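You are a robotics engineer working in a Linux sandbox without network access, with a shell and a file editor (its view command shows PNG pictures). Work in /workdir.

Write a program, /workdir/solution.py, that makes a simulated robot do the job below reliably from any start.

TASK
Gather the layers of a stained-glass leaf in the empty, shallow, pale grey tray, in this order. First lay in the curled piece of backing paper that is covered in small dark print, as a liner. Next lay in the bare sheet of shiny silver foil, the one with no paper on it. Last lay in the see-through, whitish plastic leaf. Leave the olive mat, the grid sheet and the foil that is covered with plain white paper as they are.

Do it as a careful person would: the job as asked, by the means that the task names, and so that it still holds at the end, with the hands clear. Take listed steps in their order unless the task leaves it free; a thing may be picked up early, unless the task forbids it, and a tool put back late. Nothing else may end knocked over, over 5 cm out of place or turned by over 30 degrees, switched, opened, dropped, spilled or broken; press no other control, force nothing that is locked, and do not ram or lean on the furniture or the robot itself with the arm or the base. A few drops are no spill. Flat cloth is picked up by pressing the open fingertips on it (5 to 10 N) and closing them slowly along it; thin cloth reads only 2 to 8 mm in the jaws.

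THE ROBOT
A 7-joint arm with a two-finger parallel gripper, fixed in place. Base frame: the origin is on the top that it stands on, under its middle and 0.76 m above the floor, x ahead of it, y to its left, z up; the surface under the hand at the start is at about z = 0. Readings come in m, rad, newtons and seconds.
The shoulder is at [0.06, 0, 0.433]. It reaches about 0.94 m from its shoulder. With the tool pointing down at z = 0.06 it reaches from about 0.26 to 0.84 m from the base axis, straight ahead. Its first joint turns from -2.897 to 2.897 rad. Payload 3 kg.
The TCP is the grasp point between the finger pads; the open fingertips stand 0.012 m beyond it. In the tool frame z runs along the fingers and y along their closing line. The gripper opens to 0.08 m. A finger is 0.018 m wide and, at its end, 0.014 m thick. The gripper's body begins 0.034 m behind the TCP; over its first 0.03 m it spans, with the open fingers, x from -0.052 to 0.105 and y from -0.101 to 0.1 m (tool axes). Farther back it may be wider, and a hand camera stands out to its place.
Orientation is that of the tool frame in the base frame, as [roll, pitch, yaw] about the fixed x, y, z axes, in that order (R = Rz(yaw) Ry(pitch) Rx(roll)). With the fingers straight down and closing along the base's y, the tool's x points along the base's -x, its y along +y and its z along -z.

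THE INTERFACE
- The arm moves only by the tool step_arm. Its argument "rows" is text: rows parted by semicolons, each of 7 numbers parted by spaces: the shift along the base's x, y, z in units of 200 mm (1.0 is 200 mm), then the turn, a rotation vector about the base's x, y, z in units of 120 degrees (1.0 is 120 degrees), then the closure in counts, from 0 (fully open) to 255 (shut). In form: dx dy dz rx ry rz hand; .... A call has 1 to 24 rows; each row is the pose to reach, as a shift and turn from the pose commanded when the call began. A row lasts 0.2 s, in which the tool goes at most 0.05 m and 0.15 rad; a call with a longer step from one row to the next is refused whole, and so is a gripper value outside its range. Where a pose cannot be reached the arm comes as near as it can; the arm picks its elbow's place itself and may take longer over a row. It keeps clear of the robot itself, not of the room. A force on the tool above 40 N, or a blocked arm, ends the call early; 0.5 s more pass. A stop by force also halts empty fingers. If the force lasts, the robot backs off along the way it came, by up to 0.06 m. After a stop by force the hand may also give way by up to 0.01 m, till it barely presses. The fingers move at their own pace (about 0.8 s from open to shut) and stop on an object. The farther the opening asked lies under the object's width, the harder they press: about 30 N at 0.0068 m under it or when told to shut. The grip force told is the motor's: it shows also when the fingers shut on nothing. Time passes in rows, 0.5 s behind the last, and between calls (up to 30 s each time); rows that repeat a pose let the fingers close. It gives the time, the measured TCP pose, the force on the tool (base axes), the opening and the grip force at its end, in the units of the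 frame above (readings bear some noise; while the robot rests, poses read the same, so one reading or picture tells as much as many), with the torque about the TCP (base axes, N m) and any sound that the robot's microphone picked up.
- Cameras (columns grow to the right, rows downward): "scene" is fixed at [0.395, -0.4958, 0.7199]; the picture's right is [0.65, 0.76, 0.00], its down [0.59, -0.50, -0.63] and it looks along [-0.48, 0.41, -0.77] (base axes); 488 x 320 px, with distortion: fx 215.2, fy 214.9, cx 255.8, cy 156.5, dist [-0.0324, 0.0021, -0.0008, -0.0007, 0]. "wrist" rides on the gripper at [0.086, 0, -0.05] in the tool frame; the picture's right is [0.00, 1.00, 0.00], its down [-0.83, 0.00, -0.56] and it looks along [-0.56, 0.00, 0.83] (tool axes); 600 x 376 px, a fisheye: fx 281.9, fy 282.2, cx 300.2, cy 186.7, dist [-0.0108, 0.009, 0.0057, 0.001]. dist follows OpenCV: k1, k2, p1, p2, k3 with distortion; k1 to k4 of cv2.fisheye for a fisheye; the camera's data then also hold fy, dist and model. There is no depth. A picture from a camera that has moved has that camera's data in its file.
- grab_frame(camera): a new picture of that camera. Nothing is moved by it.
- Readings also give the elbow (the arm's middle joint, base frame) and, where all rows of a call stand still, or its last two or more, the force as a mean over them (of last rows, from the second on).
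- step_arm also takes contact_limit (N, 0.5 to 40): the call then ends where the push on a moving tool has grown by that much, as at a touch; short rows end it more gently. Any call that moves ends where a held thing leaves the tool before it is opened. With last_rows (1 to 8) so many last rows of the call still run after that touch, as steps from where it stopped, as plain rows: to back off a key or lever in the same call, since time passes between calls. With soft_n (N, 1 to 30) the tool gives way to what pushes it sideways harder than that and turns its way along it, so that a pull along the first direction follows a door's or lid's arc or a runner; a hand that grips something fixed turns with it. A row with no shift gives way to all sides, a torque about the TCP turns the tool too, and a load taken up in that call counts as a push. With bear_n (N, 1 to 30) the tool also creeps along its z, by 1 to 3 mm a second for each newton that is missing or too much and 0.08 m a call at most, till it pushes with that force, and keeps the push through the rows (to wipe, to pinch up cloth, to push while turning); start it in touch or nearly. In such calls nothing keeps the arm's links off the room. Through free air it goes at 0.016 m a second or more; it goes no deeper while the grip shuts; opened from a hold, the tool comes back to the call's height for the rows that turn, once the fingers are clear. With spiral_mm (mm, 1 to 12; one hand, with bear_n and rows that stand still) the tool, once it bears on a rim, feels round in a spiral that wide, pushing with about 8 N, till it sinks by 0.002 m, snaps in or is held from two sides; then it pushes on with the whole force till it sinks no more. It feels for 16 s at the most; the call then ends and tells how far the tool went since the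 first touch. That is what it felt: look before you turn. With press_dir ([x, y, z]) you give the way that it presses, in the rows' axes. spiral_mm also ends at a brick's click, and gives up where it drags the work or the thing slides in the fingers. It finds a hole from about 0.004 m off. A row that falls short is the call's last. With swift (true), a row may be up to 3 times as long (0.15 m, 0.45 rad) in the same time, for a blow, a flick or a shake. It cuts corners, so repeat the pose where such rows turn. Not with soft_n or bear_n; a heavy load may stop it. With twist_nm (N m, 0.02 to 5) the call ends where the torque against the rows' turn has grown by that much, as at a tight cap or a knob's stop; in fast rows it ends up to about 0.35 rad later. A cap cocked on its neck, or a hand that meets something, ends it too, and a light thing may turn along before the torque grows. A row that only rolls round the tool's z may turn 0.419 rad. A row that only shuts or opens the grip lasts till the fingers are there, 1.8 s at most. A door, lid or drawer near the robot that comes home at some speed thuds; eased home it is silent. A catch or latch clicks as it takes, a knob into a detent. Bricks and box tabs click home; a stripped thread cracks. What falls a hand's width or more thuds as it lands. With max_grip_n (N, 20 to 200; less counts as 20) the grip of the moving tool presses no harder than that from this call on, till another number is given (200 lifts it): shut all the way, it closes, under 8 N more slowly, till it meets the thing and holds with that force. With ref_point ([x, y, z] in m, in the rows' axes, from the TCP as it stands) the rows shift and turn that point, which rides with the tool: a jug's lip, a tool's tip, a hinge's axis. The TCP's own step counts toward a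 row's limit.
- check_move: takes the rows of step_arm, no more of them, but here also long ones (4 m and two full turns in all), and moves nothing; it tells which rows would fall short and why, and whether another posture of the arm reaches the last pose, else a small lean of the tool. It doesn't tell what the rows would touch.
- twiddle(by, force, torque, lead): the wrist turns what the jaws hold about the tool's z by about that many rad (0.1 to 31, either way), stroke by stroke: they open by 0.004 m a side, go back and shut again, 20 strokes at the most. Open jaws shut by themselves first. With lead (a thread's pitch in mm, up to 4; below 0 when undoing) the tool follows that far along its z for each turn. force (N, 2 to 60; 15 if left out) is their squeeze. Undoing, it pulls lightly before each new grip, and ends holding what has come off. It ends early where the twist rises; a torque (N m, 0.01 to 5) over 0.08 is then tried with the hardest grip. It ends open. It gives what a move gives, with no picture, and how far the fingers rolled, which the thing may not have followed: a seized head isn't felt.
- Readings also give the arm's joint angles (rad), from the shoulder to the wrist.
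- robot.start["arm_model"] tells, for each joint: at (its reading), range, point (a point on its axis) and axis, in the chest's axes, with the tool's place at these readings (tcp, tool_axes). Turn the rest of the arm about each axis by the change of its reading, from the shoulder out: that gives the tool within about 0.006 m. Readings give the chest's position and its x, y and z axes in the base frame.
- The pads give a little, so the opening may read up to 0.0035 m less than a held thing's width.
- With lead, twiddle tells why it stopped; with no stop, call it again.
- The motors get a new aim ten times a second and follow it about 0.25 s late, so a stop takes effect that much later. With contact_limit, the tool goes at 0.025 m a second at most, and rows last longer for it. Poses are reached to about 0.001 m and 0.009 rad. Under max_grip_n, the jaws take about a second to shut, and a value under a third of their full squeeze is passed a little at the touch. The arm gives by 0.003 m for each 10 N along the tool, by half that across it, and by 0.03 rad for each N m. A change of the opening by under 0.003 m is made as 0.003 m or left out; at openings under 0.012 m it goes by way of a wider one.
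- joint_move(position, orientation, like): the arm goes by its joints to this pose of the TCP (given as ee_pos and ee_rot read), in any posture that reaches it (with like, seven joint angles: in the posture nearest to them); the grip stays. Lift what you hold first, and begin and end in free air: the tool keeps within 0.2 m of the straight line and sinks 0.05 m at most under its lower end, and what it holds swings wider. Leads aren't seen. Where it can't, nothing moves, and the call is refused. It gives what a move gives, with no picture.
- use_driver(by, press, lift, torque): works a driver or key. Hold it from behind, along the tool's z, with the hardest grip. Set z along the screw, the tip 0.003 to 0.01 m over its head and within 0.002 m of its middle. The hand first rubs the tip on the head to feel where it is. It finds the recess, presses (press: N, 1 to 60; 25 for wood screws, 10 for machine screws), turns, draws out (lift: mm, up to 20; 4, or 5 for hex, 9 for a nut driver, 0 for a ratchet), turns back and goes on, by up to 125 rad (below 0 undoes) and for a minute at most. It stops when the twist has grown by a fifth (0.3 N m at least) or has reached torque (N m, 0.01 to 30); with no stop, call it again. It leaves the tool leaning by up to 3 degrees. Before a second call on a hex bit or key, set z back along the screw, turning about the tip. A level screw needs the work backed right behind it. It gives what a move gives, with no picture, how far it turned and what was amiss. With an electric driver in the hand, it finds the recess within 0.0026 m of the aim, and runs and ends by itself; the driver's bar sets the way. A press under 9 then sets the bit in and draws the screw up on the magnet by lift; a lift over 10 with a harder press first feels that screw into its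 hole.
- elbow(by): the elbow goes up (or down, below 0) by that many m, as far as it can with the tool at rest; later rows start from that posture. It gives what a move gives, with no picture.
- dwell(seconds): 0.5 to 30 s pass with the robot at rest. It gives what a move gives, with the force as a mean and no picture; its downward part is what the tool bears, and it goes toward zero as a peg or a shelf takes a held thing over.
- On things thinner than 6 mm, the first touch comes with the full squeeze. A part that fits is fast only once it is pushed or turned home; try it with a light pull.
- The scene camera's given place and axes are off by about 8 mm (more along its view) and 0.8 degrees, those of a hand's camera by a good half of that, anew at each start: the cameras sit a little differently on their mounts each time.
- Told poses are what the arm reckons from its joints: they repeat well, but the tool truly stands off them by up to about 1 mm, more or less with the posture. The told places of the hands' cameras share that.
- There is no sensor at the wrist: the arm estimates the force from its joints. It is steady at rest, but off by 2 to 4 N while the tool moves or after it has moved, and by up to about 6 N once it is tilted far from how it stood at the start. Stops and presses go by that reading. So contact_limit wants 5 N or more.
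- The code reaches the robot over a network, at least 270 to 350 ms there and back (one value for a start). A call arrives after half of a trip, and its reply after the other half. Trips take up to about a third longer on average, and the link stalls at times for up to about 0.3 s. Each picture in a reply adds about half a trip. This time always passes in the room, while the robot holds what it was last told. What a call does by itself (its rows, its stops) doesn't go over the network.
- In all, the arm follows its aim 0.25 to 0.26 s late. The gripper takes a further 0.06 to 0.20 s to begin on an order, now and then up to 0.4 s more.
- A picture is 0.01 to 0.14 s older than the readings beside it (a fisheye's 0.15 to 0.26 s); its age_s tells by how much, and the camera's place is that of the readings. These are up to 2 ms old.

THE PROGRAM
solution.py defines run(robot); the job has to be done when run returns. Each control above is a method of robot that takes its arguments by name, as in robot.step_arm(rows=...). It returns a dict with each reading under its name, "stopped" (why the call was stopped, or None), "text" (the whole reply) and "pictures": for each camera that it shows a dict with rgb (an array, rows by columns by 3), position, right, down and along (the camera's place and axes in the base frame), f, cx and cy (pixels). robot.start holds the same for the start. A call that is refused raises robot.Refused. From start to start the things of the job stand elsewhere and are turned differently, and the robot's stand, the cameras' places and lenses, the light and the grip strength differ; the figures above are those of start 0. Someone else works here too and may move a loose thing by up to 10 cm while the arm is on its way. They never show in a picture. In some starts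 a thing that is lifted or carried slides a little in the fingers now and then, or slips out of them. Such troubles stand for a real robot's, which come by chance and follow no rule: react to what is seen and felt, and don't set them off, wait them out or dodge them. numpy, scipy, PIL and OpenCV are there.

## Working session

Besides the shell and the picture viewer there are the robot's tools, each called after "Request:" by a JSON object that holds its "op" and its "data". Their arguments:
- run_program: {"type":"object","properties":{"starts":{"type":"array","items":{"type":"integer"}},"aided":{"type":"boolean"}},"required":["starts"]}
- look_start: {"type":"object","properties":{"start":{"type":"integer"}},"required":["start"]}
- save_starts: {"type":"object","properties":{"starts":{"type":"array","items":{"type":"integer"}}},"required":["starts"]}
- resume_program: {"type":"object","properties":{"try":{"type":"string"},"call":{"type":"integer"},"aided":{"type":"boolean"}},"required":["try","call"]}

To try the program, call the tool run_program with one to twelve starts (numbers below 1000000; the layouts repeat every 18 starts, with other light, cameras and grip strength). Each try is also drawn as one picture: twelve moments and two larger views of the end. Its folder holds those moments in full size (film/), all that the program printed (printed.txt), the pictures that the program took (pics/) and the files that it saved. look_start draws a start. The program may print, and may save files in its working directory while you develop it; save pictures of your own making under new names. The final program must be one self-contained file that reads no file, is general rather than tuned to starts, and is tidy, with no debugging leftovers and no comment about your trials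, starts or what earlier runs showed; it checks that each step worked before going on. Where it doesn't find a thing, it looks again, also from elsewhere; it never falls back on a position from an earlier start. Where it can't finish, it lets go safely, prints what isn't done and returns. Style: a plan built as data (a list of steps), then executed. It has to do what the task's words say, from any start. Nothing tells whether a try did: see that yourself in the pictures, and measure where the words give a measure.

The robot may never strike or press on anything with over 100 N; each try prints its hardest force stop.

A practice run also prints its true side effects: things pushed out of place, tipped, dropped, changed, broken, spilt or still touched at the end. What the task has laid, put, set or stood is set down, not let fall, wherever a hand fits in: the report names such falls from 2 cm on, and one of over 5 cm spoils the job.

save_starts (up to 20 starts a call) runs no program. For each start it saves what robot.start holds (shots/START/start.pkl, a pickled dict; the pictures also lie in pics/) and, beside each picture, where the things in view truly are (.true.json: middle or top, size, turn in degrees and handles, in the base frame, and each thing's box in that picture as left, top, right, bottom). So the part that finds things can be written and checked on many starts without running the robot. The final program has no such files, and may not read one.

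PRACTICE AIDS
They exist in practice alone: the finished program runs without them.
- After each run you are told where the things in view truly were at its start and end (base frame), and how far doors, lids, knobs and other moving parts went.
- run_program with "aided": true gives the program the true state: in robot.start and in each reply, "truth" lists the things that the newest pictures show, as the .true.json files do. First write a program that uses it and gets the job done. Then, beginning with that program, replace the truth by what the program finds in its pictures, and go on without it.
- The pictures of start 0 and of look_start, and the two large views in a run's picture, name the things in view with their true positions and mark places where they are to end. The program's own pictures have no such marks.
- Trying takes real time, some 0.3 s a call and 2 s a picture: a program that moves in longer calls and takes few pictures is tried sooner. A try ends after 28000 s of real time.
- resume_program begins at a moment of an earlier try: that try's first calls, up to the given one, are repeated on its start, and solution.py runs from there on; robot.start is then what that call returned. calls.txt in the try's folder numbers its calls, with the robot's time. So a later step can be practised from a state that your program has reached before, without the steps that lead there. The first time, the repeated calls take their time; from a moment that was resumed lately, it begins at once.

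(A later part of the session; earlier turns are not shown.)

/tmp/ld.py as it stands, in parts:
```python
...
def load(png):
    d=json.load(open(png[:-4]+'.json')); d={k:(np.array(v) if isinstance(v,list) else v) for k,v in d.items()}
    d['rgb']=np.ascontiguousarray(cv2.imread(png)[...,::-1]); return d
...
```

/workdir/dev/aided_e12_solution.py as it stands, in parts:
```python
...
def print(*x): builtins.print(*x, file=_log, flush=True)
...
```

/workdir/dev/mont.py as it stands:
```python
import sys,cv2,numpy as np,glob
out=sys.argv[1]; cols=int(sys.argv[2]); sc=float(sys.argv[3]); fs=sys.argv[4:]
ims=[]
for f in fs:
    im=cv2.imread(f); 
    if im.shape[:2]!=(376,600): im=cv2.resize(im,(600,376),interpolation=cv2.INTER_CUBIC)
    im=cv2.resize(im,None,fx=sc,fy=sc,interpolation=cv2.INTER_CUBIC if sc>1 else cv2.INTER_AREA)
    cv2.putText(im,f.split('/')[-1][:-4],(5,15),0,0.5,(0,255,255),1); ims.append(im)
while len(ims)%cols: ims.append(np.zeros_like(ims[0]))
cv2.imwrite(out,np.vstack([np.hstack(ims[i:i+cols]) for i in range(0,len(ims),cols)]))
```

Request:
{"op": "run_program", "data": {"starts": [309,310,311,312,313,314,315,316,317]}}

```text
start 309: the program ran to its end; ended at 384 s after 244 calls; force stops 7, the hardest at 40 N; side effects: none; picture: runs/065_start309/film.png
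truly, at the start (base frame, m): printed backing paper middle [0.298, 0.165, 0.004], its own corners [[0.289, 0.118, 0.01], [0.357, 0.119, 0.001], [0.356, 0.213, 0.0], [0.287, 0.212, 0.01]], 77% lying open; marker tray middle [0.207, 0.527, 0.011], turned -175.0 degrees; flat foil piece middle [0.58, 0.1, 0.0], its own corners [[0.514, 0.045, 0.0], [0.653, 0.055, 0.0], [0.646, 0.155, 0.0], [0.507, 0.145, 0.0]], 100% lying open; uncolored acetate leaf middle [0.135, 0.402, 0.0], its own corners [[0.101, 0.393, 0.0], [0.145, 0.367, 0.0], [0.164, 0.41, 0.0], [0.127, 0.436, 0.0]], 100% lying open; marker middle [0.475, 0.261, 0.007], turned -176.0 degrees; marker middle [0.449, 0.31, 0.007], turned 9.0 degrees; fine tip cap middle [0.47, 0.338, 0.007], turned -176.0 degrees; brush tip cap middle [0.457, 0.265, 0.007], turned 9.0 degrees; marker middle [0.413, 0.308, 0.008], turned 176.0 degrees; brush tip cap middle [0.41, 0.263, 0.008], turned 176.0 degrees; marker middle [0.384, 0.274, 0.008], turned 5.0 degrees; fine tip cap middle [0.397, 0.35, 0.008], turned 28.0 degrees; brush tip cap middle [0.478, 0.216, 0.007], turned -176.0 degrees; fine tip cap middle [0.437, 0.386, 0.007], turned 9.0 degrees; fine tip cap middle [0.419, 0.385, 0.007], turned 176.0 degrees; alcohol spray bottle trigger middle [0.469, 0.59, 0.18], turned to -0.0 degrees (shut 0.0, open 20.0)
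truly, at the end (base frame, m): printed backing paper middle [0.201, 0.511, 0.007], its own corners [[0.249, 0.486, 0.004], [0.242, 0.575, 0.004], [0.148, 0.566, 0.004], [0.159, 0.498, 0.005]], 77% lying open; marker tray middle [0.209, 0.525, 0.011], turned -174.0 degrees; flat foil piece middle [0.208, 0.55, 0.009], its own corners [[0.142, 0.497, 0.014], [0.272, 0.51, 0.026], [0.275, 0.603, 0.007], [0.137, 0.597, 0.014]], 100% lying open; uncolored acetate leaf middle [0.219, 0.56, 0.01], its own corners [[0.185, 0.56, 0.005], [0.22, 0.525, 0.015], [0.246, 0.56, 0.005], [0.219, 0.595, 0.009]], 100% lying open; bone folder middle [0.276, 0.393, 0.003], turned 8.0 degrees; pen pot middle [0.05, 0.585, 0.049], turned 0.0 degrees; lid middle [0.39, 0.59, 0.066], turned 0.0 degrees; bead jar middle [0.39, 0.59, 0.034], turned 0.0 degrees; alcohol spray bottle trigger middle [0.469, 0.59, 0.18], turned to -0.0 degrees (shut 0.0, open 20.0); glue bottle middle [-0.05, 0.6, 0.088], turned 0.0 degrees; fine tip cap middle [0.425, 0.377, 0.008], turned -174.0 degrees; fine tip cap middle [0.438, 0.386, 0.007], turned 9.0 degrees; fine tip cap middle [0.411, 0.342, 0.008], turned 92.0 degrees; alcohol spray bottle middle [0.5, 0.59, 0.112], turned 0.0 degrees; marker middle [0.434, 0.3, 0.007], turned -174.0 degrees; marker middle [0.399, 0.266, 0.008], turned -174.0 degrees
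truly, parts that move: alcohol spray bottle trigger turns from 0 (shut) to 20 (open) degrees: -0 at the start, -0 to -0 on the way, -0 at the end
Could not pick up the leaf: it did not come along
Could not pick up the leaf: it did not come along
Could not pick up the leaf: it did not come along
The paper, the foil and the leaf lie in the tray.

start 310: the program ran to its end; ended at 258 s after 139 calls; force stops 0; side effects: none; picture: runs/065_start310/film.png
truly, at the start (base frame, m): printed backing paper middle [0.248, 0.165, 0.004], its own corners [[0.239, 0.118, 0.01], [0.307, 0.119, 0.001], [0.306, 0.213, 0.0], [0.237, 0.212, 0.01]], 77% lying open; marker tray middle [0.195, 0.565, 0.011], turned 175.0 degrees; flat foil piece middle [0.53, 0.1, 0.0], its own corners [[0.464, 0.045, 0.0], [0.603, 0.055, 0.0], [0.596, 0.155, 0.0], [0.457, 0.145, 0.0]], 100% lying open; uncolored acetate leaf middle [0.085, 0.402, 0.0], its own corners [[0.051, 0.393, 0.0], [0.095, 0.367, 0.0], [0.114, 0.41, 0.0], [0.077, 0.436, 0.0]], 100% lying open; pen pot middle [0.0, 0.585, 0.049], turned 0.0 degrees; glue bottle middle [-0.1, 0.6, 0.088], turned 0.0 degrees; pencil middle [-0.12, 0.4, 0.004], turned 80.0 degrees; bone folder middle [0.213, 0.39, 0.003], turned 8.0 degrees; glue stick middle [-0.17, 0.61, 0.049], turned 0.0 degrees; eraser middle [-0.17, 0.285, 0.006], turned 15.0 degrees; white backing paper middle [0.141, 0.195, 0.003], its own corners [[0.08, 0.134, 0.001], [0.171, 0.18, 0.018], [0.207, 0.255, 0.007], [0.06, 0.222, 0.001]], 95% lying open; grid paper sheet middle [0.148, 0.2, 0.0], its own corners [[-0.068, 0.06, 0.0], [0.364, 0.06, 0.0], [0.364, 0.34, 0.0], [-0.068, 0.34, 0.0]], 100% lying open; crinkled foil piece middle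 [0.136, 0.184, 0.002], its own corners [[0.081, 0.123, 0.0], [0.193, 0.15, 0.004], [0.189, 0.244, 0.004], [0.065, 0.216, 0.001]], 100% lying open; thread spool middle [-0.018, 0.602, 0.672], turned 10.0 degrees; lid middle [0.34, 0.59, 0.066], turned 0.0 degrees; silicone mat middle [0.183, 0.167, 0.001], its own corners [[0.134, 0.074, 0.001], [0.276, 0.118, 0.001], [0.233, 0.26, 0.001], [0.09, 0.216, 0.001]], 100% lying open
truly, at the end (base frame, m): printed backing paper middle [0.191, 0.55, 0.007], its own corners [[0.236, 0.518, 0.005], [0.241, 0.608, 0.004], [0.147, 0.612, 0.004], [0.147, 0.543, 0.004]], 77% lying open; marker tray middle [0.195, 0.565, 0.011], turned 175.0 degrees; flat foil piece middle [0.198, 0.587, 0.008], its own corners [[0.125, 0.545, 0.011], [0.259, 0.53, 0.012], [0.272, 0.629, 0.007], [0.135, 0.644, 0.01]], 100% lying open; uncolored acetate leaf middle [0.193, 0.587, 0.01], its own corners [[0.161, 0.578, 0.006], [0.203, 0.554, 0.013], [0.219, 0.594, 0.005], [0.186, 0.621, 0.008]], 100% lying open; lid middle [0.34, 0.59, 0.066], turned 0.0 degrees; bead jar middle [0.34, 0.59, 0.034], turned 0.0 degrees; alcohol spray bottle trigger middle [0.419, 0.59, 0.18], turned to -0.0 degrees (shut 0.0, open 20.0); bone folder middle [0.213, 0.39, 0.003], turned 8.0 degrees; pen pot middle [0.0, 0.585, 0.049], turned 0.0 degrees; alcohol spray bottle middle [0.45, 0.59, 0.112], turned 0.0 degrees; fine tip cap middle [0.369, 0.385, 0.007], turned 176.0 degrees; fine tip cap middle [0.347, 0.35, 0.008], turned 103.0 degrees; fine tip cap middle [0.387, 0.386, 0.007], turned 9.0 degrees; glue bottle middle [-0.1, 0.6, 0.088], turned 0.0 degrees; marker middle [0.363, 0.308, 0.008], turned 176.0 degrees; marker middle [0.334, 0.275, 0.008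], turned 143.0 degrees
truly, parts that move: alcohol spray bottle trigger turns from 0 (shut) to 20 (open) degrees: -0 at the start, -0 to -0 on the way, -0 at the end
The paper, the foil and the leaf lie in the tray.

start 311: the program ran to its end; ended at 209 s after 112 calls; force stops 0; side effects: none; picture: runs/065_start311/film.png
truly, at the start (base frame, m): printed backing paper middle [0.298, 0.165, 0.004], its own corners [[0.289, 0.118, 0.01], [0.357, 0.119, 0.001], [0.356, 0.213, 0.0], [0.287, 0.212, 0.01]], 77% lying open; marker tray middle [0.219, 0.528, 0.011], turned 170.0 degrees; flat foil piece middle [0.58, 0.1, 0.0], its own corners [[0.514, 0.045, 0.0], [0.653, 0.055, 0.0], [0.646, 0.155, 0.0], [0.507, 0.145, 0.0]], 100% lying open; uncolored acetate leaf middle [0.135, 0.402, 0.0], its own corners [[0.101, 0.393, 0.0], [0.145, 0.367, 0.0], [0.164, 0.41, 0.0], [0.127, 0.436, 0.0]], 100% lying open; bone folder middle [0.263, 0.39, 0.003], turned 8.0 degrees; grid paper sheet middle [0.198, 0.2, 0.0], its own corners [[-0.018, 0.06, 0.0], [0.414, 0.06, 0.0], [0.414, 0.34, 0.0], [-0.018, 0.34, 0.0]], 100% lying open; white backing paper middle [0.191, 0.195, 0.003], its own corners [[0.13, 0.134, 0.001], [0.221, 0.18, 0.018], [0.257, 0.255, 0.007], [0.11, 0.222, 0.001]], 95% lying open; crinkled foil piece middle [0.186, 0.184, 0.002], its own corners [[0.131, 0.123, 0.0], [0.243, 0.15, 0.004], [0.239, 0.244, 0.004], [0.115, 0.216, 0.001]], 100% lying open; fine tip cap middle [0.397, 0.35, 0.008], turned 28.0 degrees; marker middle [0.384, 0.274, 0.008], turned 5.0 degrees; silicone mat middle [0.233, 0.167, 0.001], its own corners [[0.184, 0.074, 0.001], [0.326, 0.118, 0.001], [0.283, 0.26, 0.001], [0.14, 0.216, 0.001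]], 100% lying open; fine tip cap middle [0.419, 0.385, 0.007], turned 176.0 degrees; pen pot middle [0.05, 0.585, 0.049], turned 0.0 degrees; marker middle [0.413, 0.308, 0.008], turned 176.0 degrees; brush tip cap middle [0.377, 0.229, 0.008], turned -23.0 degrees; fine tip cap middle [0.437, 0.386, 0.007], turned 9.0 degrees
truly, at the end (base frame, m): printed backing paper middle [0.214, 0.515, 0.007], its own corners [[0.259, 0.483, 0.004], [0.262, 0.574, 0.004], [0.168, 0.576, 0.004], [0.17, 0.507, 0.004]], 78% lying open; marker tray middle [0.219, 0.528, 0.011], turned 170.0 degrees; flat foil piece middle [0.218, 0.551, 0.009], its own corners [[0.147, 0.509, 0.019], [0.279, 0.494, 0.012], [0.292, 0.592, 0.013], [0.156, 0.608, 0.02]], 100% lying open; uncolored acetate leaf middle [0.233, 0.551, 0.011], its own corners [[0.2, 0.558, 0.005], [0.228, 0.516, 0.013], [0.259, 0.546, 0.005], [0.241, 0.585, 0.011]], 100% lying open; lid middle [0.39, 0.59, 0.066], turned 0.0 degrees; bone folder middle [0.263, 0.39, 0.003], turned 8.0 degrees; pen pot middle [0.05, 0.585, 0.049], turned 0.0 degrees; bead jar middle [0.39, 0.59, 0.034], turned 0.0 degrees; alcohol spray bottle trigger middle [0.469, 0.59, 0.18], turned to -0.0 degrees (shut 0.0, open 20.0); fine tip cap middle [0.419, 0.385, 0.007], turned 176.0 degrees; fine tip cap middle [0.397, 0.35, 0.008], turned 155.0 degrees; fine tip cap middle [0.437, 0.386, 0.007], turned 9.0 degrees; glue bottle middle [-0.05, 0.6, 0.088], turned 0.0 degrees; alcohol spray bottle middle [0.5, 0.59, 0.112], turned 0.0 degrees; marker middle [0.413, 0.308, 0.008], turned 176.0 degrees; marker middle [0.384, 0.274, 0.008], turned -134.0 degrees
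truly, parts that move: alcohol spray bottle trigger turns from 0 (shut) to 20 (open) degrees: -0 at the start, -0 to -0 on the way, -0 at the end
The paper, the foil and the leaf lie in the tray.

start 312: the program ran to its end; ended at 259 s after 126 calls; force stops 0; side effects: none; picture: runs/065_start312/film.png
truly, at the start (base frame, m): printed backing paper middle [0.298, 0.165, 0.004], its own corners [[0.289, 0.118, 0.01], [0.357, 0.119, 0.001], [0.356, 0.213, 0.0], [0.287, 0.212, 0.01]], 77% lying open; marker tray middle [0.232, 0.519, 0.011], turned 9.0 degrees; flat foil piece middle [0.58, 0.1, 0.0], its own corners [[0.514, 0.045, 0.0], [0.653, 0.055, 0.0], [0.646, 0.155, 0.0], [0.507, 0.145, 0.0]], 100% lying open; uncolored acetate leaf middle [0.135, 0.402, 0.0], its own corners [[0.101, 0.393, 0.0], [0.145, 0.367, 0.0], [0.164, 0.41, 0.0], [0.127, 0.436, 0.0]], 100% lying open; glue bottle middle [-0.05, 0.6, 0.088], turned 0.0 degrees; pencil middle [-0.07, 0.4, 0.004], turned 80.0 degrees; pen pot middle [0.05, 0.585, 0.049], turned 0.0 degrees; glue stick middle [-0.12, 0.61, 0.049], turned 0.0 degrees; eraser middle [-0.12, 0.285, 0.006], turned 15.0 degrees; embossing folder cover middle [-0.3, 0.422, 0.049], turned to -0.0 degrees (shut 0.0, open 99.0); press bed middle [-0.3, 0.425, 0.04], slid to 0.0 (shut 0.0, open 0.23); tape dispenser middle [-0.27, 0.595, 0.036], turned 0.0 degrees; bone folder middle [0.263, 0.39, 0.003], turned 8.0 degrees; cream card middle [-0.105, 0.14, 0.0], its own corners [[-0.05, 0.068, 0.0], [-0.055, 0.216, 0.0], [-0.16, 0.212, 0.0], [-0.155, 0.064, 0.0]], 100% lying open; press roller middle [-0.415, 0.425, 0.071], turned to 0.0 degrees (shut 0.0, open 360.0); press crank middle [-0.415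, 0.299, 0.103], turned to 0.0 degrees (shut 0.0, open 360.0)
truly, at the end (base frame, m): printed backing paper middle [0.212, 0.501, 0.007], its own corners [[0.259, 0.481, 0.004], [0.255, 0.564, 0.004], [0.161, 0.558, 0.004], [0.169, 0.489, 0.004]], 77% lying open; marker tray middle [0.234, 0.521, 0.011], turned 10.0 degrees; flat foil piece middle [0.22, 0.542, 0.009], its own corners [[0.161, 0.484, 0.023], [0.293, 0.501, 0.011], [0.281, 0.6, 0.008], [0.146, 0.582, 0.017]], 100% lying open; uncolored acetate leaf middle [0.229, 0.544, 0.009], its own corners [[0.199, 0.53, 0.007], [0.245, 0.512, 0.012], [0.255, 0.557, 0.005], [0.216, 0.576, 0.008]], 100% lying open; lid middle [0.39, 0.59, 0.066], turned 0.0 degrees; bone folder middle [0.263, 0.39, 0.003], turned 8.0 degrees; bead jar middle [0.39, 0.59, 0.034], turned 0.0 degrees; pen pot middle [0.05, 0.585, 0.049], turned 0.0 degrees; alcohol spray bottle trigger middle [0.469, 0.59, 0.18], turned to -0.0 degrees (shut 0.0, open 20.0); fine tip cap middle [0.419, 0.385, 0.007], turned 176.0 degrees; fine tip cap middle [0.397, 0.35, 0.008], turned 28.0 degrees; fine tip cap middle [0.437, 0.386, 0.007], turned 9.0 degrees; alcohol spray bottle middle [0.5, 0.59, 0.112], turned 0.0 degrees; marker middle [0.413, 0.308, 0.008], turned 176.0 degrees; glue bottle middle [-0.05, 0.6, 0.088], turned 0.0 degrees; marker middle [0.384, 0.274, 0.008], turned 5.0 degrees
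truly, parts that move: embossing folder cover turns from 0 (shut) to 99 (open) degrees: -0 at the start, -0 to -0 on the way, -0 at the end; press bed slides from 0 (shut) to 230 (open) mm: 0 at the start, 0 to 0 on the way, 0 at the end; press roller turns from 0 (shut) to 360 (open) degrees: 0 at the start, 0 to 0 on the way, 0 at the end; press crank turns from 0 (shut) to 360 (open) degrees: 0 at the start, 0 to 0 on the way, 0 at the end; alcohol spray bottle trigger turns from 0 (shut) to 20 (open) degrees: -0 at the start, -0 to -0 on the way, -0 at the end
The paper, the foil and the leaf lie in the tray.

start 313: the program ran to its end; ended at 234 s after 130 calls; force stops 0; side effects: none; picture: runs/065_start313/film.png
truly, at the start (base frame, m): printed backing paper middle [0.298, 0.165, 0.004], its own corners [[0.289, 0.118, 0.01], [0.357, 0.119, 0.001], [0.356, 0.213, 0.0], [0.287, 0.212, 0.01]], 77% lying open; marker tray middle [0.205, 0.537, 0.011], turned 1.0 degrees; flat foil piece middle [0.58, 0.1, 0.0], its own corners [[0.514, 0.045, 0.0], [0.653, 0.055, 0.0], [0.646, 0.155, 0.0], [0.507, 0.145, 0.0]], 100% lying open; uncolored acetate leaf middle [0.135, 0.402, 0.0], its own corners [[0.101, 0.393, 0.0], [0.145, 0.367, 0.0], [0.164, 0.41, 0.0], [0.127, 0.436, 0.0]], 100% lying open; bone folder middle [0.263, 0.39, 0.003], turned 8.0 degrees; lid middle [0.39, 0.59, 0.066], turned 0.0 degrees; fine tip cap middle [0.397, 0.35, 0.008], turned 28.0 degrees; alcohol spray bottle trigger middle [0.469, 0.59, 0.18], turned to -0.0 degrees (shut 0.0, open 20.0); fine tip cap middle [0.419, 0.385, 0.007], turned 176.0 degrees; marker middle [0.384, 0.274, 0.008], turned 5.0 degrees; marker middle [0.413, 0.308, 0.008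], turned 176.0 degrees; fine tip cap middle [0.437, 0.386, 0.007], turned 9.0 degrees; bead jar middle [0.39, 0.59, 0.034], turned 0.0 degrees; pen pot middle [0.05, 0.585, 0.049], turned 0.0 degrees; grid paper sheet middle [0.198, 0.2, 0.0], its own corners [[-0.018, 0.06, 0.0], [0.414, 0.06, 0.0], [0.414, 0.34, 0.0], [-0.018, 0.34, 0.0]], 100% lying open; marker middle [0.449, 0.31, 0.007], turned 9.0 degrees
truly, at the end (base frame, m): printed backing paper middle [0.203, 0.524, 0.007], its own corners [[0.252, 0.5, 0.004], [0.242, 0.589, 0.004], [0.149, 0.577, 0.004], [0.161, 0.51, 0.004]], 78% lying open; marker tray middle [0.205, 0.537, 0.011], turned 1.0 degrees; flat foil piece middle [0.208, 0.554, 0.014], its own corners [[0.17, 0.498, 0.011], [0.251, 0.524, 0.046], [0.27, 0.598, 0.01], [0.151, 0.585, 0.036]], 76% lying open; uncolored acetate leaf middle [0.221, 0.567, 0.012], its own corners [[0.188, 0.568, 0.006], [0.223, 0.531, 0.01], [0.246, 0.567, 0.005], [0.223, 0.601, 0.015]], 100% lying open; pen pot middle [0.05, 0.585, 0.049], turned 0.0 degrees; bone folder middle [0.263, 0.39, 0.003], turned 8.0 degrees; lid middle [0.39, 0.59, 0.066], turned 0.0 degrees; bead jar middle [0.39, 0.59, 0.034], turned 0.0 degrees; glue bottle middle [-0.05, 0.6, 0.088], turned 0.0 degrees; fine tip cap middle [0.419, 0.385, 0.007], turned 176.0 degrees; fine tip cap middle [0.396, 0.35, 0.008], turned 97.0 degrees; fine tip cap middle [0.437, 0.386, 0.007], turned 9.0 degrees; alcohol spray bottle middle [0.5, 0.59, 0.112], turned 0.0 degrees; marker middle [0.413, 0.308, 0.008], turned 176.0 degrees; marker middle [0.384, 0.274, 0.008], turned 139.0 degrees; pencil middle [-0.07, 0.4, 0.004], turned 80.0 degrees
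truly, parts that move: alcohol spray bottle trigger turns from 0 (shut) to 20 (open) degrees: -0 at the start, -0 to -0 on the way, -0 at the end
The paper, the foil and the leaf lie in the tray.

start 314: the program ran to its end; ended at 259 s after 147 calls; force stops 0; side effects: none; picture: runs/065_start314/film.png
truly, at the start (base frame, m): printed backing paper middle [0.298, 0.165, 0.004], its own corners [[0.289, 0.118, 0.01], [0.357, 0.119, 0.001], [0.356, 0.213, 0.0], [0.287, 0.212, 0.01]], 77% lying open; marker tray middle [0.204, 0.536, 0.011], turned 96.0 degrees; flat foil piece middle [0.58, 0.1, 0.0], its own corners [[0.514, 0.045, 0.0], [0.653, 0.055, 0.0], [0.646, 0.155, 0.0], [0.507, 0.145, 0.0]], 100% lying open; uncolored acetate leaf middle [0.135, 0.402, 0.0], its own corners [[0.101, 0.393, 0.0], [0.145, 0.367, 0.0], [0.164, 0.41, 0.0], [0.127, 0.436, 0.0]], 100% lying open; marker middle [0.384, 0.274, 0.008], turned 5.0 degrees; fine tip cap middle [0.397, 0.35, 0.008], turned 28.0 degrees; marker middle [0.413, 0.308, 0.008], turned 176.0 degrees; brush tip cap middle [0.377, 0.229, 0.008], turned -23.0 degrees; brush tip cap middle [0.41, 0.263, 0.008], turned 176.0 degrees; bone folder middle [0.263, 0.39, 0.003], turned 8.0 degrees; marker middle [0.449, 0.31, 0.007], turned 9.0 degrees; fine tip cap middle [0.419, 0.385, 0.007], turned 176.0 degrees; brush tip cap middle [0.457, 0.265, 0.007], turned 9.0 degrees; fine tip cap middle [0.437, 0.386, 0.007], turned 9.0 degrees; fine tip cap middle [0.47, 0.338, 0.007], turned -176.0 degrees; marker middle [0.475, 0.261, 0.007], turned -176.0 degrees
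truly, at the end (base frame, m): printed backing paper middle [0.196, 0.519, 0.007], its own corners [[0.248, 0.499, 0.004], [0.227, 0.588, 0.004], [0.136, 0.566, 0.004], [0.156, 0.5, 0.004]], 78% lying open; marker tray middle [0.205, 0.535, 0.011], turned 97.0 degrees; flat foil piece middle [0.206, 0.558, 0.008], its own corners [[0.146, 0.498, 0.014], [0.28, 0.518, 0.01], [0.267, 0.617, 0.006], [0.132, 0.597, 0.019]], 100% lying open; uncolored acetate leaf middle [0.22, 0.563, 0.011], its own corners [[0.186, 0.559, 0.005], [0.225, 0.528, 0.013], [0.246, 0.566, 0.005], [0.217, 0.598, 0.011]], 100% lying open; pen pot middle [0.05, 0.585, 0.049], turned 0.0 degrees; bone folder middle [0.263, 0.39, 0.003], turned 8.0 degrees; lid middle [0.39, 0.59, 0.066], turned 0.0 degrees; bead jar middle [0.39, 0.59, 0.034], turned 0.0 degrees; alcohol spray bottle trigger middle [0.469, 0.59, 0.18], turned to -0.0 degrees (shut 0.0, open 20.0); glue bottle middle [-0.05, 0.6, 0.088], turned 0.0 degrees; fine tip cap middle [0.419, 0.385, 0.007], turned 176.0 degrees; fine tip cap middle [0.397, 0.35, 0.008], turned 78.0 degrees; fine tip cap middle [0.437, 0.386, 0.007], turned 9.0 degrees; alcohol spray bottle middle [0.5, 0.59, 0.112], turned 0.0 degrees; marker middle [0.413, 0.308, 0.008], turned 176.0 degrees; marker middle [0.384, 0.274, 0.008], turned 67.0 degrees
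truly, parts that move: alcohol spray bottle trigger turns from 0 (shut) to 20 (open) degrees: -0 at the start, -0 to -0 on the way, -0 at the end
Could not pick up the leaf: it did not come along
The paper, the foil and the leaf lie in the tray.

start 315: the program ran to its end; ended at 220 s after 112 calls; force stops 0; side effects: none; picture: runs/065_start315/film.png
truly, at the start (base frame, m): printed backing paper middle [0.298, 0.165, 0.004], its own corners [[0.289, 0.118, 0.01], [0.357, 0.119, 0.001], [0.356, 0.213, 0.0], [0.287, 0.212, 0.01]], 77% lying open; marker tray middle [0.237, 0.525, 0.011], turned 166.0 degrees; flat foil piece middle [0.58, 0.1, 0.0], its own corners [[0.514, 0.045, 0.0], [0.653, 0.055, 0.0], [0.646, 0.155, 0.0], [0.507, 0.145, 0.0]], 100% lying open; uncolored acetate leaf middle [0.135, 0.402, 0.0], its own corners [[0.101, 0.393, 0.0], [0.145, 0.367, 0.0], [0.164, 0.41, 0.0], [0.127, 0.436, 0.0]], 100% lying open; brush tip cap middle [0.478, 0.216, 0.007], turned -176.0 degrees; brush tip cap middle [0.377, 0.229, 0.008], turned -23.0 degrees; brush tip cap middle [0.41, 0.263, 0.008], turned 176.0 degrees; brush tip cap middle [0.457, 0.265, 0.007], turned 9.0 degrees; marker middle [0.475, 0.261, 0.007], turned -176.0 degrees; marker middle [0.384, 0.274, 0.008], turned 5.0 degrees; marker middle [0.413, 0.308, 0.008], turned 176.0 degrees; marker middle [0.449, 0.31, 0.007], turned 9.0 degrees; fine tip cap middle [0.47, 0.338, 0.007], turned -176.0 degrees; fine tip cap middle [0.397, 0.35, 0.008], turned 28.0 degrees; silicone mat middle [0.233, 0.167, 0.001], its own corners [[0.184, 0.074, 0.001], [0.326, 0.118, 0.001], [0.283, 0.26, 0.001], [0.14, 0.216, 0.001]], 100% lying open; card with a powdered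 leaf middle [0.585, 0.275, 0.0], its own corners [[0.635, 0.199, 0.0], [0.64, 0.347, 0.0], [0.535, 0.351, 0.0], [0.53, 0.203, 0.0]], 100% lying open
truly, at the end (base frame, m): printed backing paper middle [0.232, 0.512, 0.007], its own corners [[0.273, 0.474, 0.005], [0.289, 0.563, 0.004], [0.196, 0.579, 0.004], [0.188, 0.51, 0.004]], 78% lying open; marker tray middle [0.237, 0.525, 0.011], turned 166.0 degrees; flat foil piece middle [0.243, 0.547, 0.008], its own corners [[0.165, 0.516, 0.014], [0.296, 0.482, 0.016], [0.322, 0.579, 0.012], [0.19, 0.611, 0.004]], 100% lying open; uncolored acetate leaf middle [0.248, 0.551, 0.014], its own corners [[0.218, 0.56, 0.005], [0.241, 0.516, 0.015], [0.269, 0.545, 0.005], [0.26, 0.583, 0.016]], 100% lying open; lid middle [0.39, 0.59, 0.066], turned 0.0 degrees; bone folder middle [0.263, 0.39, 0.003], turned 8.0 degrees; bead jar middle [0.39, 0.59, 0.034], turned 0.0 degrees; pen pot middle [0.05, 0.585, 0.049], turned 0.0 degrees; alcohol spray bottle trigger middle [0.469, 0.59, 0.18], turned to -0.0 degrees (shut 0.0, open 20.0); fine tip cap middle [0.419, 0.385, 0.007], turned 176.0 degrees; fine tip cap middle [0.397, 0.35, 0.008], turned -171.0 degrees; fine tip cap middle [0.437, 0.386, 0.007], turned 9.0 degrees; alcohol spray bottle middle [0.5, 0.59, 0.112], turned 0.0 degrees; marker middle [0.413, 0.308, 0.008], turned 176.0 degrees; marker middle [0.384, 0.274, 0.008], turned -123.0 degrees; glue bottle middle [-0.05, 0.6, 0.088], turned 0.0 degrees
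truly, parts that move: alcohol spray bottle trigger turns from 0 (shut) to 20 (open) degrees: -0 at the start, -0 to -0 on the way, -0 at the end
The paper, the foil and the leaf lie in the tray.

start 316: the program ran to its end; ended at 234 s after 126 calls; force stops 0; side effects: none; picture: runs/065_start316/film.png
truly, at the start (base frame, m): printed backing paper middle [0.298, 0.165, 0.004], its own corners [[0.289, 0.118, 0.01], [0.357, 0.119, 0.001], [0.356, 0.213, 0.0], [0.287, 0.212, 0.01]], 77% lying open; marker tray middle [0.243, 0.528, 0.011], turned -88.0 degrees; flat foil piece middle [0.58, 0.1, 0.0], its own corners [[0.514, 0.045, 0.0], [0.653, 0.055, 0.0], [0.646, 0.155, 0.0], [0.507, 0.145, 0.0]], 100% lying open; uncolored acetate leaf middle [0.135, 0.402, 0.0], its own corners [[0.101, 0.393, 0.0], [0.145, 0.367, 0.0], [0.164, 0.41, 0.0], [0.127, 0.436, 0.0]], 100% lying open; bone folder middle [0.263, 0.39, 0.003], turned 8.0 degrees; pen pot middle [0.05, 0.585, 0.049], turned 0.0 degrees; pencil middle [-0.07, 0.4, 0.004], turned 80.0 degrees; glue bottle middle [-0.05, 0.6, 0.088], turned 0.0 degrees; white backing paper middle [0.191, 0.195, 0.003], its own corners [[0.13, 0.134, 0.001], [0.221, 0.18, 0.018], [0.257, 0.255, 0.007], [0.11, 0.222, 0.001]], 95% lying open; grid paper sheet middle [0.198, 0.2, 0.0], its own corners [[-0.018, 0.06, 0.0], [0.414, 0.06, 0.0], [0.414, 0.34, 0.0], [-0.018, 0.34, 0.0]], 100% lying open; crinkled foil piece middle [0.186, 0.184, 0.002], its own corners [[0.131, 0.123, 0.0], [0.243, 0.15, 0.004], [0.239, 0.244, 0.004], [0.115, 0.216, 0.001]], 100% lying open; lid middle [0.39, 0.59, 0.066], turned 0.0 degrees; silicone mat middle [0.233, 0.167, 0.001], its own corners [[0.184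, 0.074, 0.001], [0.326, 0.118, 0.001], [0.283, 0.26, 0.001], [0.14, 0.216, 0.001]], 100% lying open; fine tip cap middle [0.397, 0.35, 0.008], turned 28.0 degrees; marker middle [0.384, 0.274, 0.008], turned 5.0 degrees; eraser middle [-0.12, 0.285, 0.006], turned 15.0 degrees
truly, at the end (base frame, m): printed backing paper middle [0.249, 0.512, 0.007], its own corners [[0.297, 0.484, 0.005], [0.295, 0.573, 0.004], [0.201, 0.571, 0.004], [0.206, 0.502, 0.004]], 78% lying open; marker tray middle [0.243, 0.528, 0.011], turned -88.0 degrees; flat foil piece middle [0.245, 0.551, 0.007], its own corners [[0.174, 0.505, 0.011], [0.31, 0.497, 0.01], [0.316, 0.597, 0.007], [0.179, 0.604, 0.01]], 100% lying open; uncolored acetate leaf middle [0.241, 0.551, 0.009], its own corners [[0.209, 0.539, 0.008], [0.253, 0.518, 0.012], [0.267, 0.562, 0.005], [0.229, 0.584, 0.009]], 100% lying open; lid middle [0.39, 0.59, 0.066], turned 0.0 degrees; bone folder middle [0.263, 0.39, 0.003], turned 8.0 degrees; bead jar middle [0.39, 0.59, 0.034], turned 0.0 degrees; alcohol spray bottle trigger middle [0.469, 0.59, 0.18], turned to -0.0 degrees (shut 0.0, open 20.0); pen pot middle [0.05, 0.585, 0.049], turned 0.0 degrees; fine tip cap middle [0.419, 0.385, 0.007], turned 176.0 degrees; fine tip cap middle [0.397, 0.35, 0.008], turned 137.0 degrees; fine tip cap middle [0.437, 0.386, 0.007], turned 9.0 degrees; alcohol spray bottle middle [0.5, 0.59, 0.112], turned 0.0 degrees; marker middle [0.413, 0.308, 0.008], turned 176.0 degrees; marker middle [0.384, 0.274, 0.008], turned -155.0 degrees; glue bottle middle [-0.05, 0.6, 0.088], turned 0.0 degrees
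truly, parts that move: alcohol spray bottle trigger turns from 0 (shut) to 20 (open) degrees: -0 at the start, -0 to -0 on the way, -0 at the end; heat tool switch turns from -12 (shut) to 12 (open) degrees: -12 at the start, -12 to -12 on the way, -12 at the end
The paper, the foil and the leaf lie in the tray.

start 317: the program ran to its end; ended at 225 s after 130 calls; force stops 0; side effects: none; picture: runs/065_start317/film.png
truly, at the start (base frame, m): printed backing paper middle [0.298, 0.165, 0.004], its own corners [[0.289, 0.118, 0.01], [0.357, 0.119, 0.001], [0.356, 0.213, 0.0], [0.287, 0.212, 0.01]], 77% lying open; marker tray middle [0.225, 0.525, 0.011], turned 102.0 degrees; flat foil piece middle [0.58, 0.1, 0.0], its own corners [[0.514, 0.045, 0.0], [0.653, 0.055, 0.0], [0.646, 0.155, 0.0], [0.507, 0.145, 0.0]], 100% lying open; uncolored acetate leaf middle [0.135, 0.402, 0.0], its own corners [[0.101, 0.393, 0.0], [0.145, 0.367, 0.0], [0.164, 0.41, 0.0], [0.127, 0.436, 0.0]], 100% lying open; glue bottle middle [-0.05, 0.6, 0.088], turned 0.0 degrees; glue stick middle [-0.12, 0.61, 0.049], turned 0.0 degrees; pencil middle [-0.07, 0.4, 0.004], turned 80.0 degrees; pen pot middle [0.05, 0.585, 0.049], turned 0.0 degrees; embossing folder cover middle [-0.3, 0.422, 0.049], turned to -0.0 degrees (shut 0.0, open 99.0); press bed middle [-0.3, 0.425, 0.04], slid to 0.0 (shut 0.0, open 0.23); eraser middle [-0.12, 0.285, 0.006], turned 15.0 degrees; tape dispenser middle [-0.27, 0.595, 0.036], turned 0.0 degrees; embossing press middle [-0.415, 0.425, 0.059], turned 0.0 degrees; press crank middle [-0.415, 0.299, 0.103], turned to 0.0 degrees (shut 0.0, open 360.0); cream card middle [-0.105, 0.14, 0.0], its own corners [[-0.05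, 0.068, 0.0], [-0.055, 0.216, 0.0], [-0.16, 0.212, 0.0], [-0.155, 0.064, 0.0]], 100% lying open; bone folder middle [0.263, 0.39, 0.003], turned 8.0 degrees
truly, at the end (base frame, m): printed backing paper middle [0.222, 0.51, 0.007], its own corners [[0.274, 0.494, 0.005], [0.25, 0.581, 0.004], [0.16, 0.555, 0.004], [0.182, 0.49, 0.004]], 78% lying open; marker tray middle [0.224, 0.525, 0.011], turned 102.0 degrees; flat foil piece middle [0.219, 0.548, 0.007], its own corners [[0.162, 0.485, 0.012], [0.296, 0.513, 0.008], [0.276, 0.611, 0.005], [0.141, 0.583, 0.012]], 100% lying open; uncolored acetate leaf middle [0.223, 0.55, 0.011], its own corners [[0.194, 0.532, 0.009], [0.242, 0.52, 0.014], [0.246, 0.564, 0.005], [0.206, 0.58, 0.01]], 100% lying open; lid middle [0.39, 0.59, 0.066], turned 0.0 degrees; bone folder middle [0.263, 0.39, 0.003], turned 8.0 degrees; pen pot middle [0.05, 0.585, 0.049], turned 0.0 degrees; bead jar middle [0.39, 0.59, 0.034], turned 0.0 degrees; alcohol spray bottle trigger middle [0.469, 0.59, 0.18], turned to -0.0 degrees (shut 0.0, open 20.0); fine tip cap middle [0.419, 0.385, 0.007], turned 176.0 degrees; fine tip cap middle [0.397, 0.35, 0.008], turned 111.0 degrees; fine tip cap middle [0.437, 0.386, 0.007], turned 9.0 degrees; alcohol spray bottle middle [0.5, 0.59, 0.112], turned 0.0 degrees; glue bottle middle [-0.05, 0.6, 0.088], turned 0.0 degrees; marker middle [0.413, 0.308, 0.008], turned 176.0 degrees; marker middle [0.384, 0.274, 0.008], turned -143.0 degrees
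truly, parts that move: embossing folder cover turns from 0 (shut) to 99 (open) degrees: -0 at the start, -0 to -0 on the way, -0 at the end; press bed slides from 0 (shut) to 230 (open) mm: 0 at the start, 0 to 0 on the way, 0 at the end; press crank turns from 0 (shut) to 360 (open) degrees: 0 at the start, 0 to 0 on the way, 0 at the end; alcohol spray bottle trigger turns from 0 (shut) to 20 (open) degrees: -0 at the start, -0 to -0 on the way, -0 at the end
The paper, the foil and the leaf lie in the tray.
```

View /workdir/runs/065_start309/film.png

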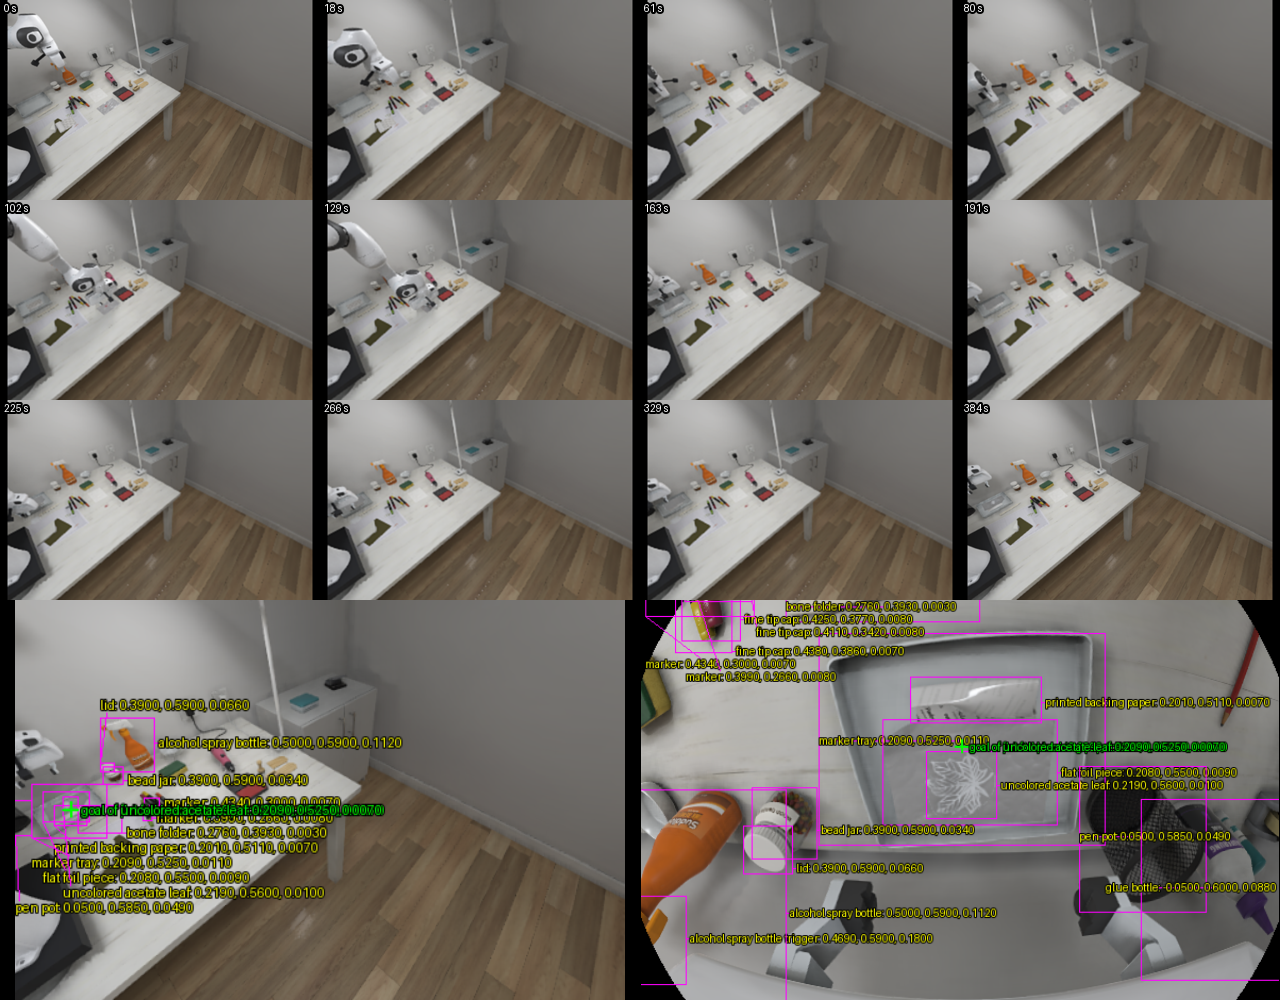

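```bash
cd /workdir && cp solution.py sol_065.py && ls runs/065_start309/pics | tr '\n' ' ' | cut -c1-1500; echo; grep -n grab runs/065_start309/calls.txt | awk '{printf "%s@%s ", $1, $2}'; echo; grep -vE "step_arm$|grab_frame$" runs/065_start309/calls.txt | head -30
```

```text
000_scene.json 000_scene.png 000_wrist.json 000_wrist.png 005_wrist.json 005_wrist.png 008_wrist.json 008_wrist.png 012_wrist.json 012_wrist.png 016_wrist.json 016_wrist.png 020_wrist.json 020_wrist.png 023_wrist.json 023_wrist.png 032_wrist.json 032_wrist.png 036_wrist.json 036_wrist.png 041_wrist.json 041_wrist.png 053_wrist.json 053_wrist.png 057_wrist.json 057_wrist.png 060_wrist.json 060_wrist.png 075_wrist.json 075_wrist.png 079_wrist.json 079_wrist.png 084_wrist.json 084_wrist.png 099_wrist.json 099_wrist.png 102_wrist.json 102_wrist.png 106_wrist.json 106_wrist.png 119_wrist.json 119_wrist.png 122_wrist.json 122_wrist.png 142_wrist.json 142_wrist.png 145_wrist.json 145_wrist.png 151_wrist.json 151_wrist.png 154_wrist.json 154_wrist.png 166_wrist.json 166_wrist.png 169_wrist.json 169_wrist.png 180_wrist.json 180_wrist.png 184_wrist.json 184_wrist.png 188_wrist.json 188_wrist.png 191_wrist.json 191_wrist.png 204_wrist.json 204_wrist.png 207_wrist.json 207_wrist.png 218_wrist.json 218_wrist.png 221_wrist.json 221_wrist.png 226_wrist.json 226_wrist.png 229_wrist.json 229_wrist.png 233_wrist.json 233_wrist.png 236_wrist.json 236_wrist.png 240_wrist.json 240_wrist.png 244_wrist.json 244_wrist.png 247_wrist.json 247_wrist.png 250_wrist.json 250_wrist.png 261_wrist.json 261_wrist.png 264_wrist.json 264_wrist.png 269_wrist.json 269_wrist.png 279_wrist.json 279_wrist.png 

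4:4@5.8 7:7@10.1 10:10@14.3 13:13@18.7 16:16@35.3 19:19@38.5 26:26@56.8 29:29@62.4 33:33@70.4 42:42@86.4 45:45@97.3 48:48@100.4 59:59@133.0 62:62@138.6 66:66@145.6 79:79@167.0 82:82@171.8 85:85@174.4 96:96@191.3 99:99@194.1 117:117@221.4 120:120@223.8 125:125@229.6 128:128@232.2 139:139@247.8 142:142@250.3 152:152@264.5 155:155@267.2 159:159@272.8 162:162@275.6 174:174@292.6 177:177@295.0 187:187@309.2 190:190@311.9 194:194@317.6 197:197@320.5 201:201@325.3 204:204@328.6 207:207@331.2 211:211@336.6 214:214@342.0 217:217@344.6 227:227@359.9 230:230@363.1 234:234@368.9 244:244@384.0 
100 194.6 s check_move
129 232.7 s check_move
163 276.1 s check_move
218 345.1 s check_move
```

```bash
cd /workdir/runs/065_start309/pics && python3 ../../../dev/mont.py /tmp/m309.png 4 0.62 106_wrist.png 122_wrist.png 142_wrist.png 154_wrist.png 166_wrist.png 180_wrist.png 191_wrist.png 204_wrist.png 218_wrist.png 226_wrist.png 229_wrist.png 233_wrist.png 236_wrist.png 240_wrist.png 250_wrist.png 261_wrist.png; for n in 106 122 142 154 166 180 191 204 218 226 229 233 236 240 250 261; do python3 -c "
import json,numpy as np;d=json.load(open('${n}_wrist.json'));print('$n',np.round(d['position'],3),round(np.degrees(np.arctan2(d['right'][1],d['right'][0]))))"; done
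```

```text
106 [0.136 0.305 0.161] -180
122 [0.138 0.283 0.161] -180
142 [0.114 0.293 0.115] 150
154 [0.172 0.252 0.161] -180
166 [0.194 0.261 0.115] -180
180 [0.172 0.252 0.22 ] 180
191 [0.104 0.283 0.161] 135
204 [0.193 0.264 0.116] 180
218 [0.172 0.254 0.221] -180
226 [0.068 0.334 0.221] 135
229 [0.105 0.282 0.161] 135
233 [0.2   0.333 0.32 ] 180
236 [0.172 0.255 0.221] 180
240 [0.172 0.255 0.161] 180
250 [0.243 0.286 0.161] -135
261 [0.196 0.268 0.116] 180
```

View /tmp/m309.png

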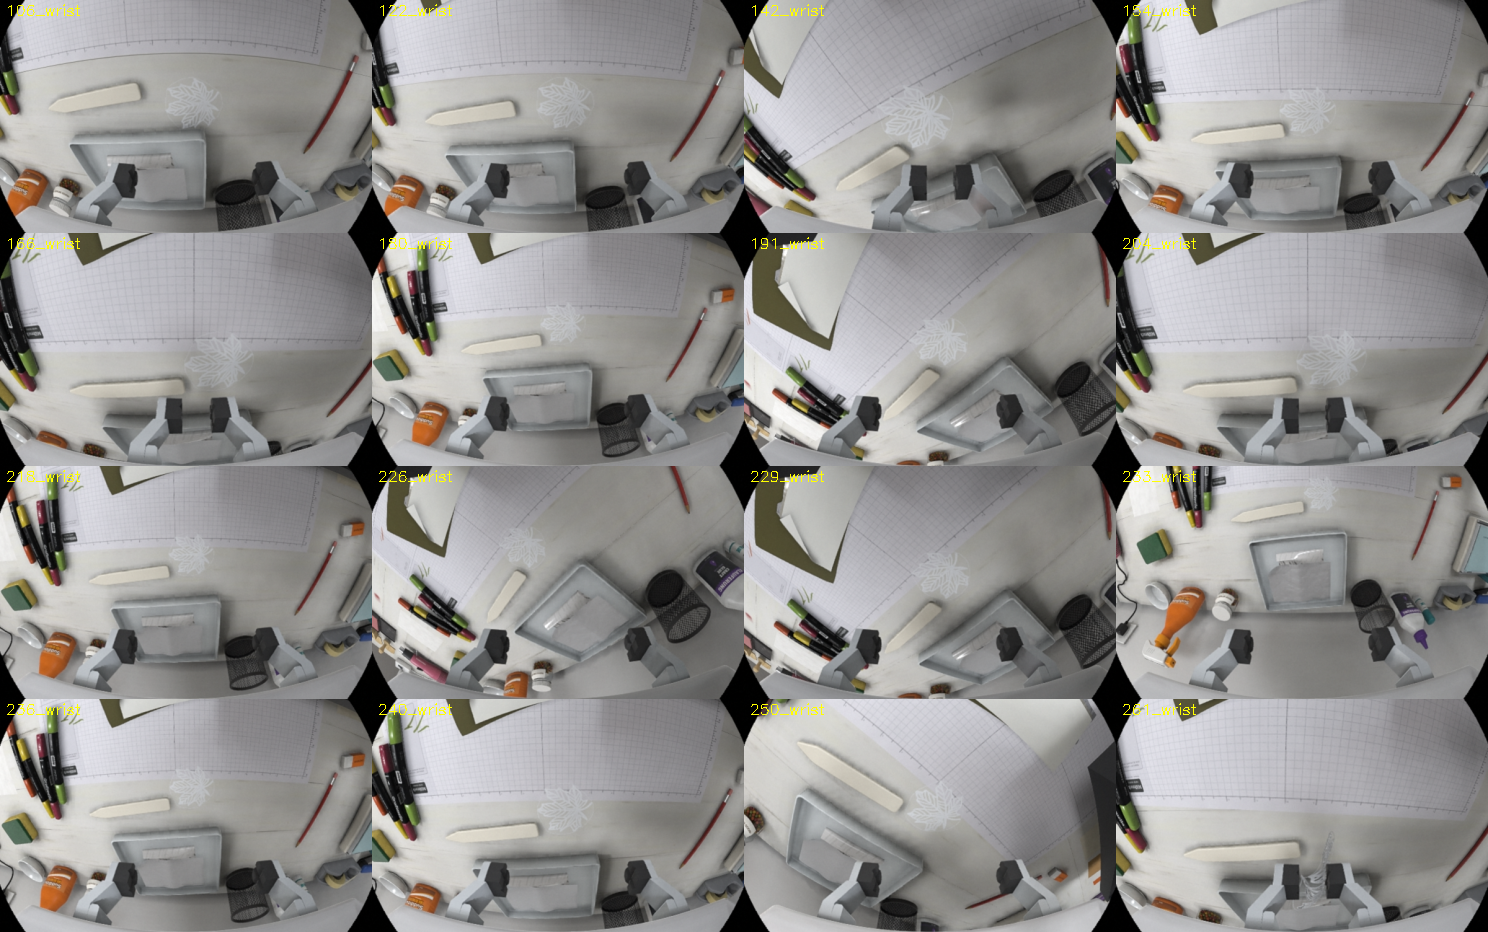

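```bash
cd /workdir && cat /tmp/ld.py; sed -n 86,118p runs/065_start309/calls.txt | tr '\n' ';'
```

```text
import sys,glob,json,pickle
sys.path.insert(0,'/workdir')
from solution import *
def load(png):
    d=json.load(open(png[:-4]+'.json')); d={k:(np.array(v) if isinstance(v,list) else v) for k,v in d.items()}
    d['rgb']=np.ascontiguousarray(cv2.imread(png)[...,::-1]); return d
def views(run):
    fs=sorted(glob.glob(f'/workdir/runs/{run}/pics/*wrist.png')); mount=np.zeros(6)
    V={int(f.split('/')[-1][:3]):View(load(f),mount) for f in fs}
    ks=[k for k in V if k][:4]; vs=[V[k] for k in ks]
    fit_mount(vs,mount,np.mean([v.middle() for v in vs],axis=0)); return V
def parts(view,centre,radius):
    p=find_paper(view,centre,radius)
    chart=Chart(view,centre,radius+0.07,0.001)
    rough=chart.best_pose([ink(chart)],range(0,180,6),lambda m,s:filled(m,s,PRINT_SIZE),0.003)
    low=Chart(view,rough.centre,0.11,0.001)
    return p,rough.rating/0.12,ground(low)[p.covers(low.places(),(0.05,0.06))].std(),view.shows(p,PRINT_SIZE)
86 176.4 s step_arm;87 179.0 s step_arm;88 181.3 s step_arm;89 182.5 s step_arm;90 184.4 s step_arm;91 186.0 s step_arm;92 187.4 s step_arm;93 188.9 s step_arm;94 190.1 s step_arm;95 191.0 s step_arm;96 191.3 s grab_frame;97 192.8 s step_arm;98 193.8 s step_arm;99 194.1 s grab_frame;100 194.6 s check_move;101 196.3 s step_arm;102 198.9 s step_arm;103 200.7 s step_arm;104 202.1 s step_arm;105 203.0 s step_arm;106 204.8 s step_arm;107 206.1 s step_arm;108 208.2 s step_arm;109 209.6 s step_arm;110 210.6 s step_arm;111 212.0 s step_arm;112 213.4 s step_arm;113 216.1 s step_arm;114 219.0 s step_arm;115 220.2 s step_arm;116 221.1 s step_arm;117 221.4 s grab_frame;118 222.6 s step_arm;
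```

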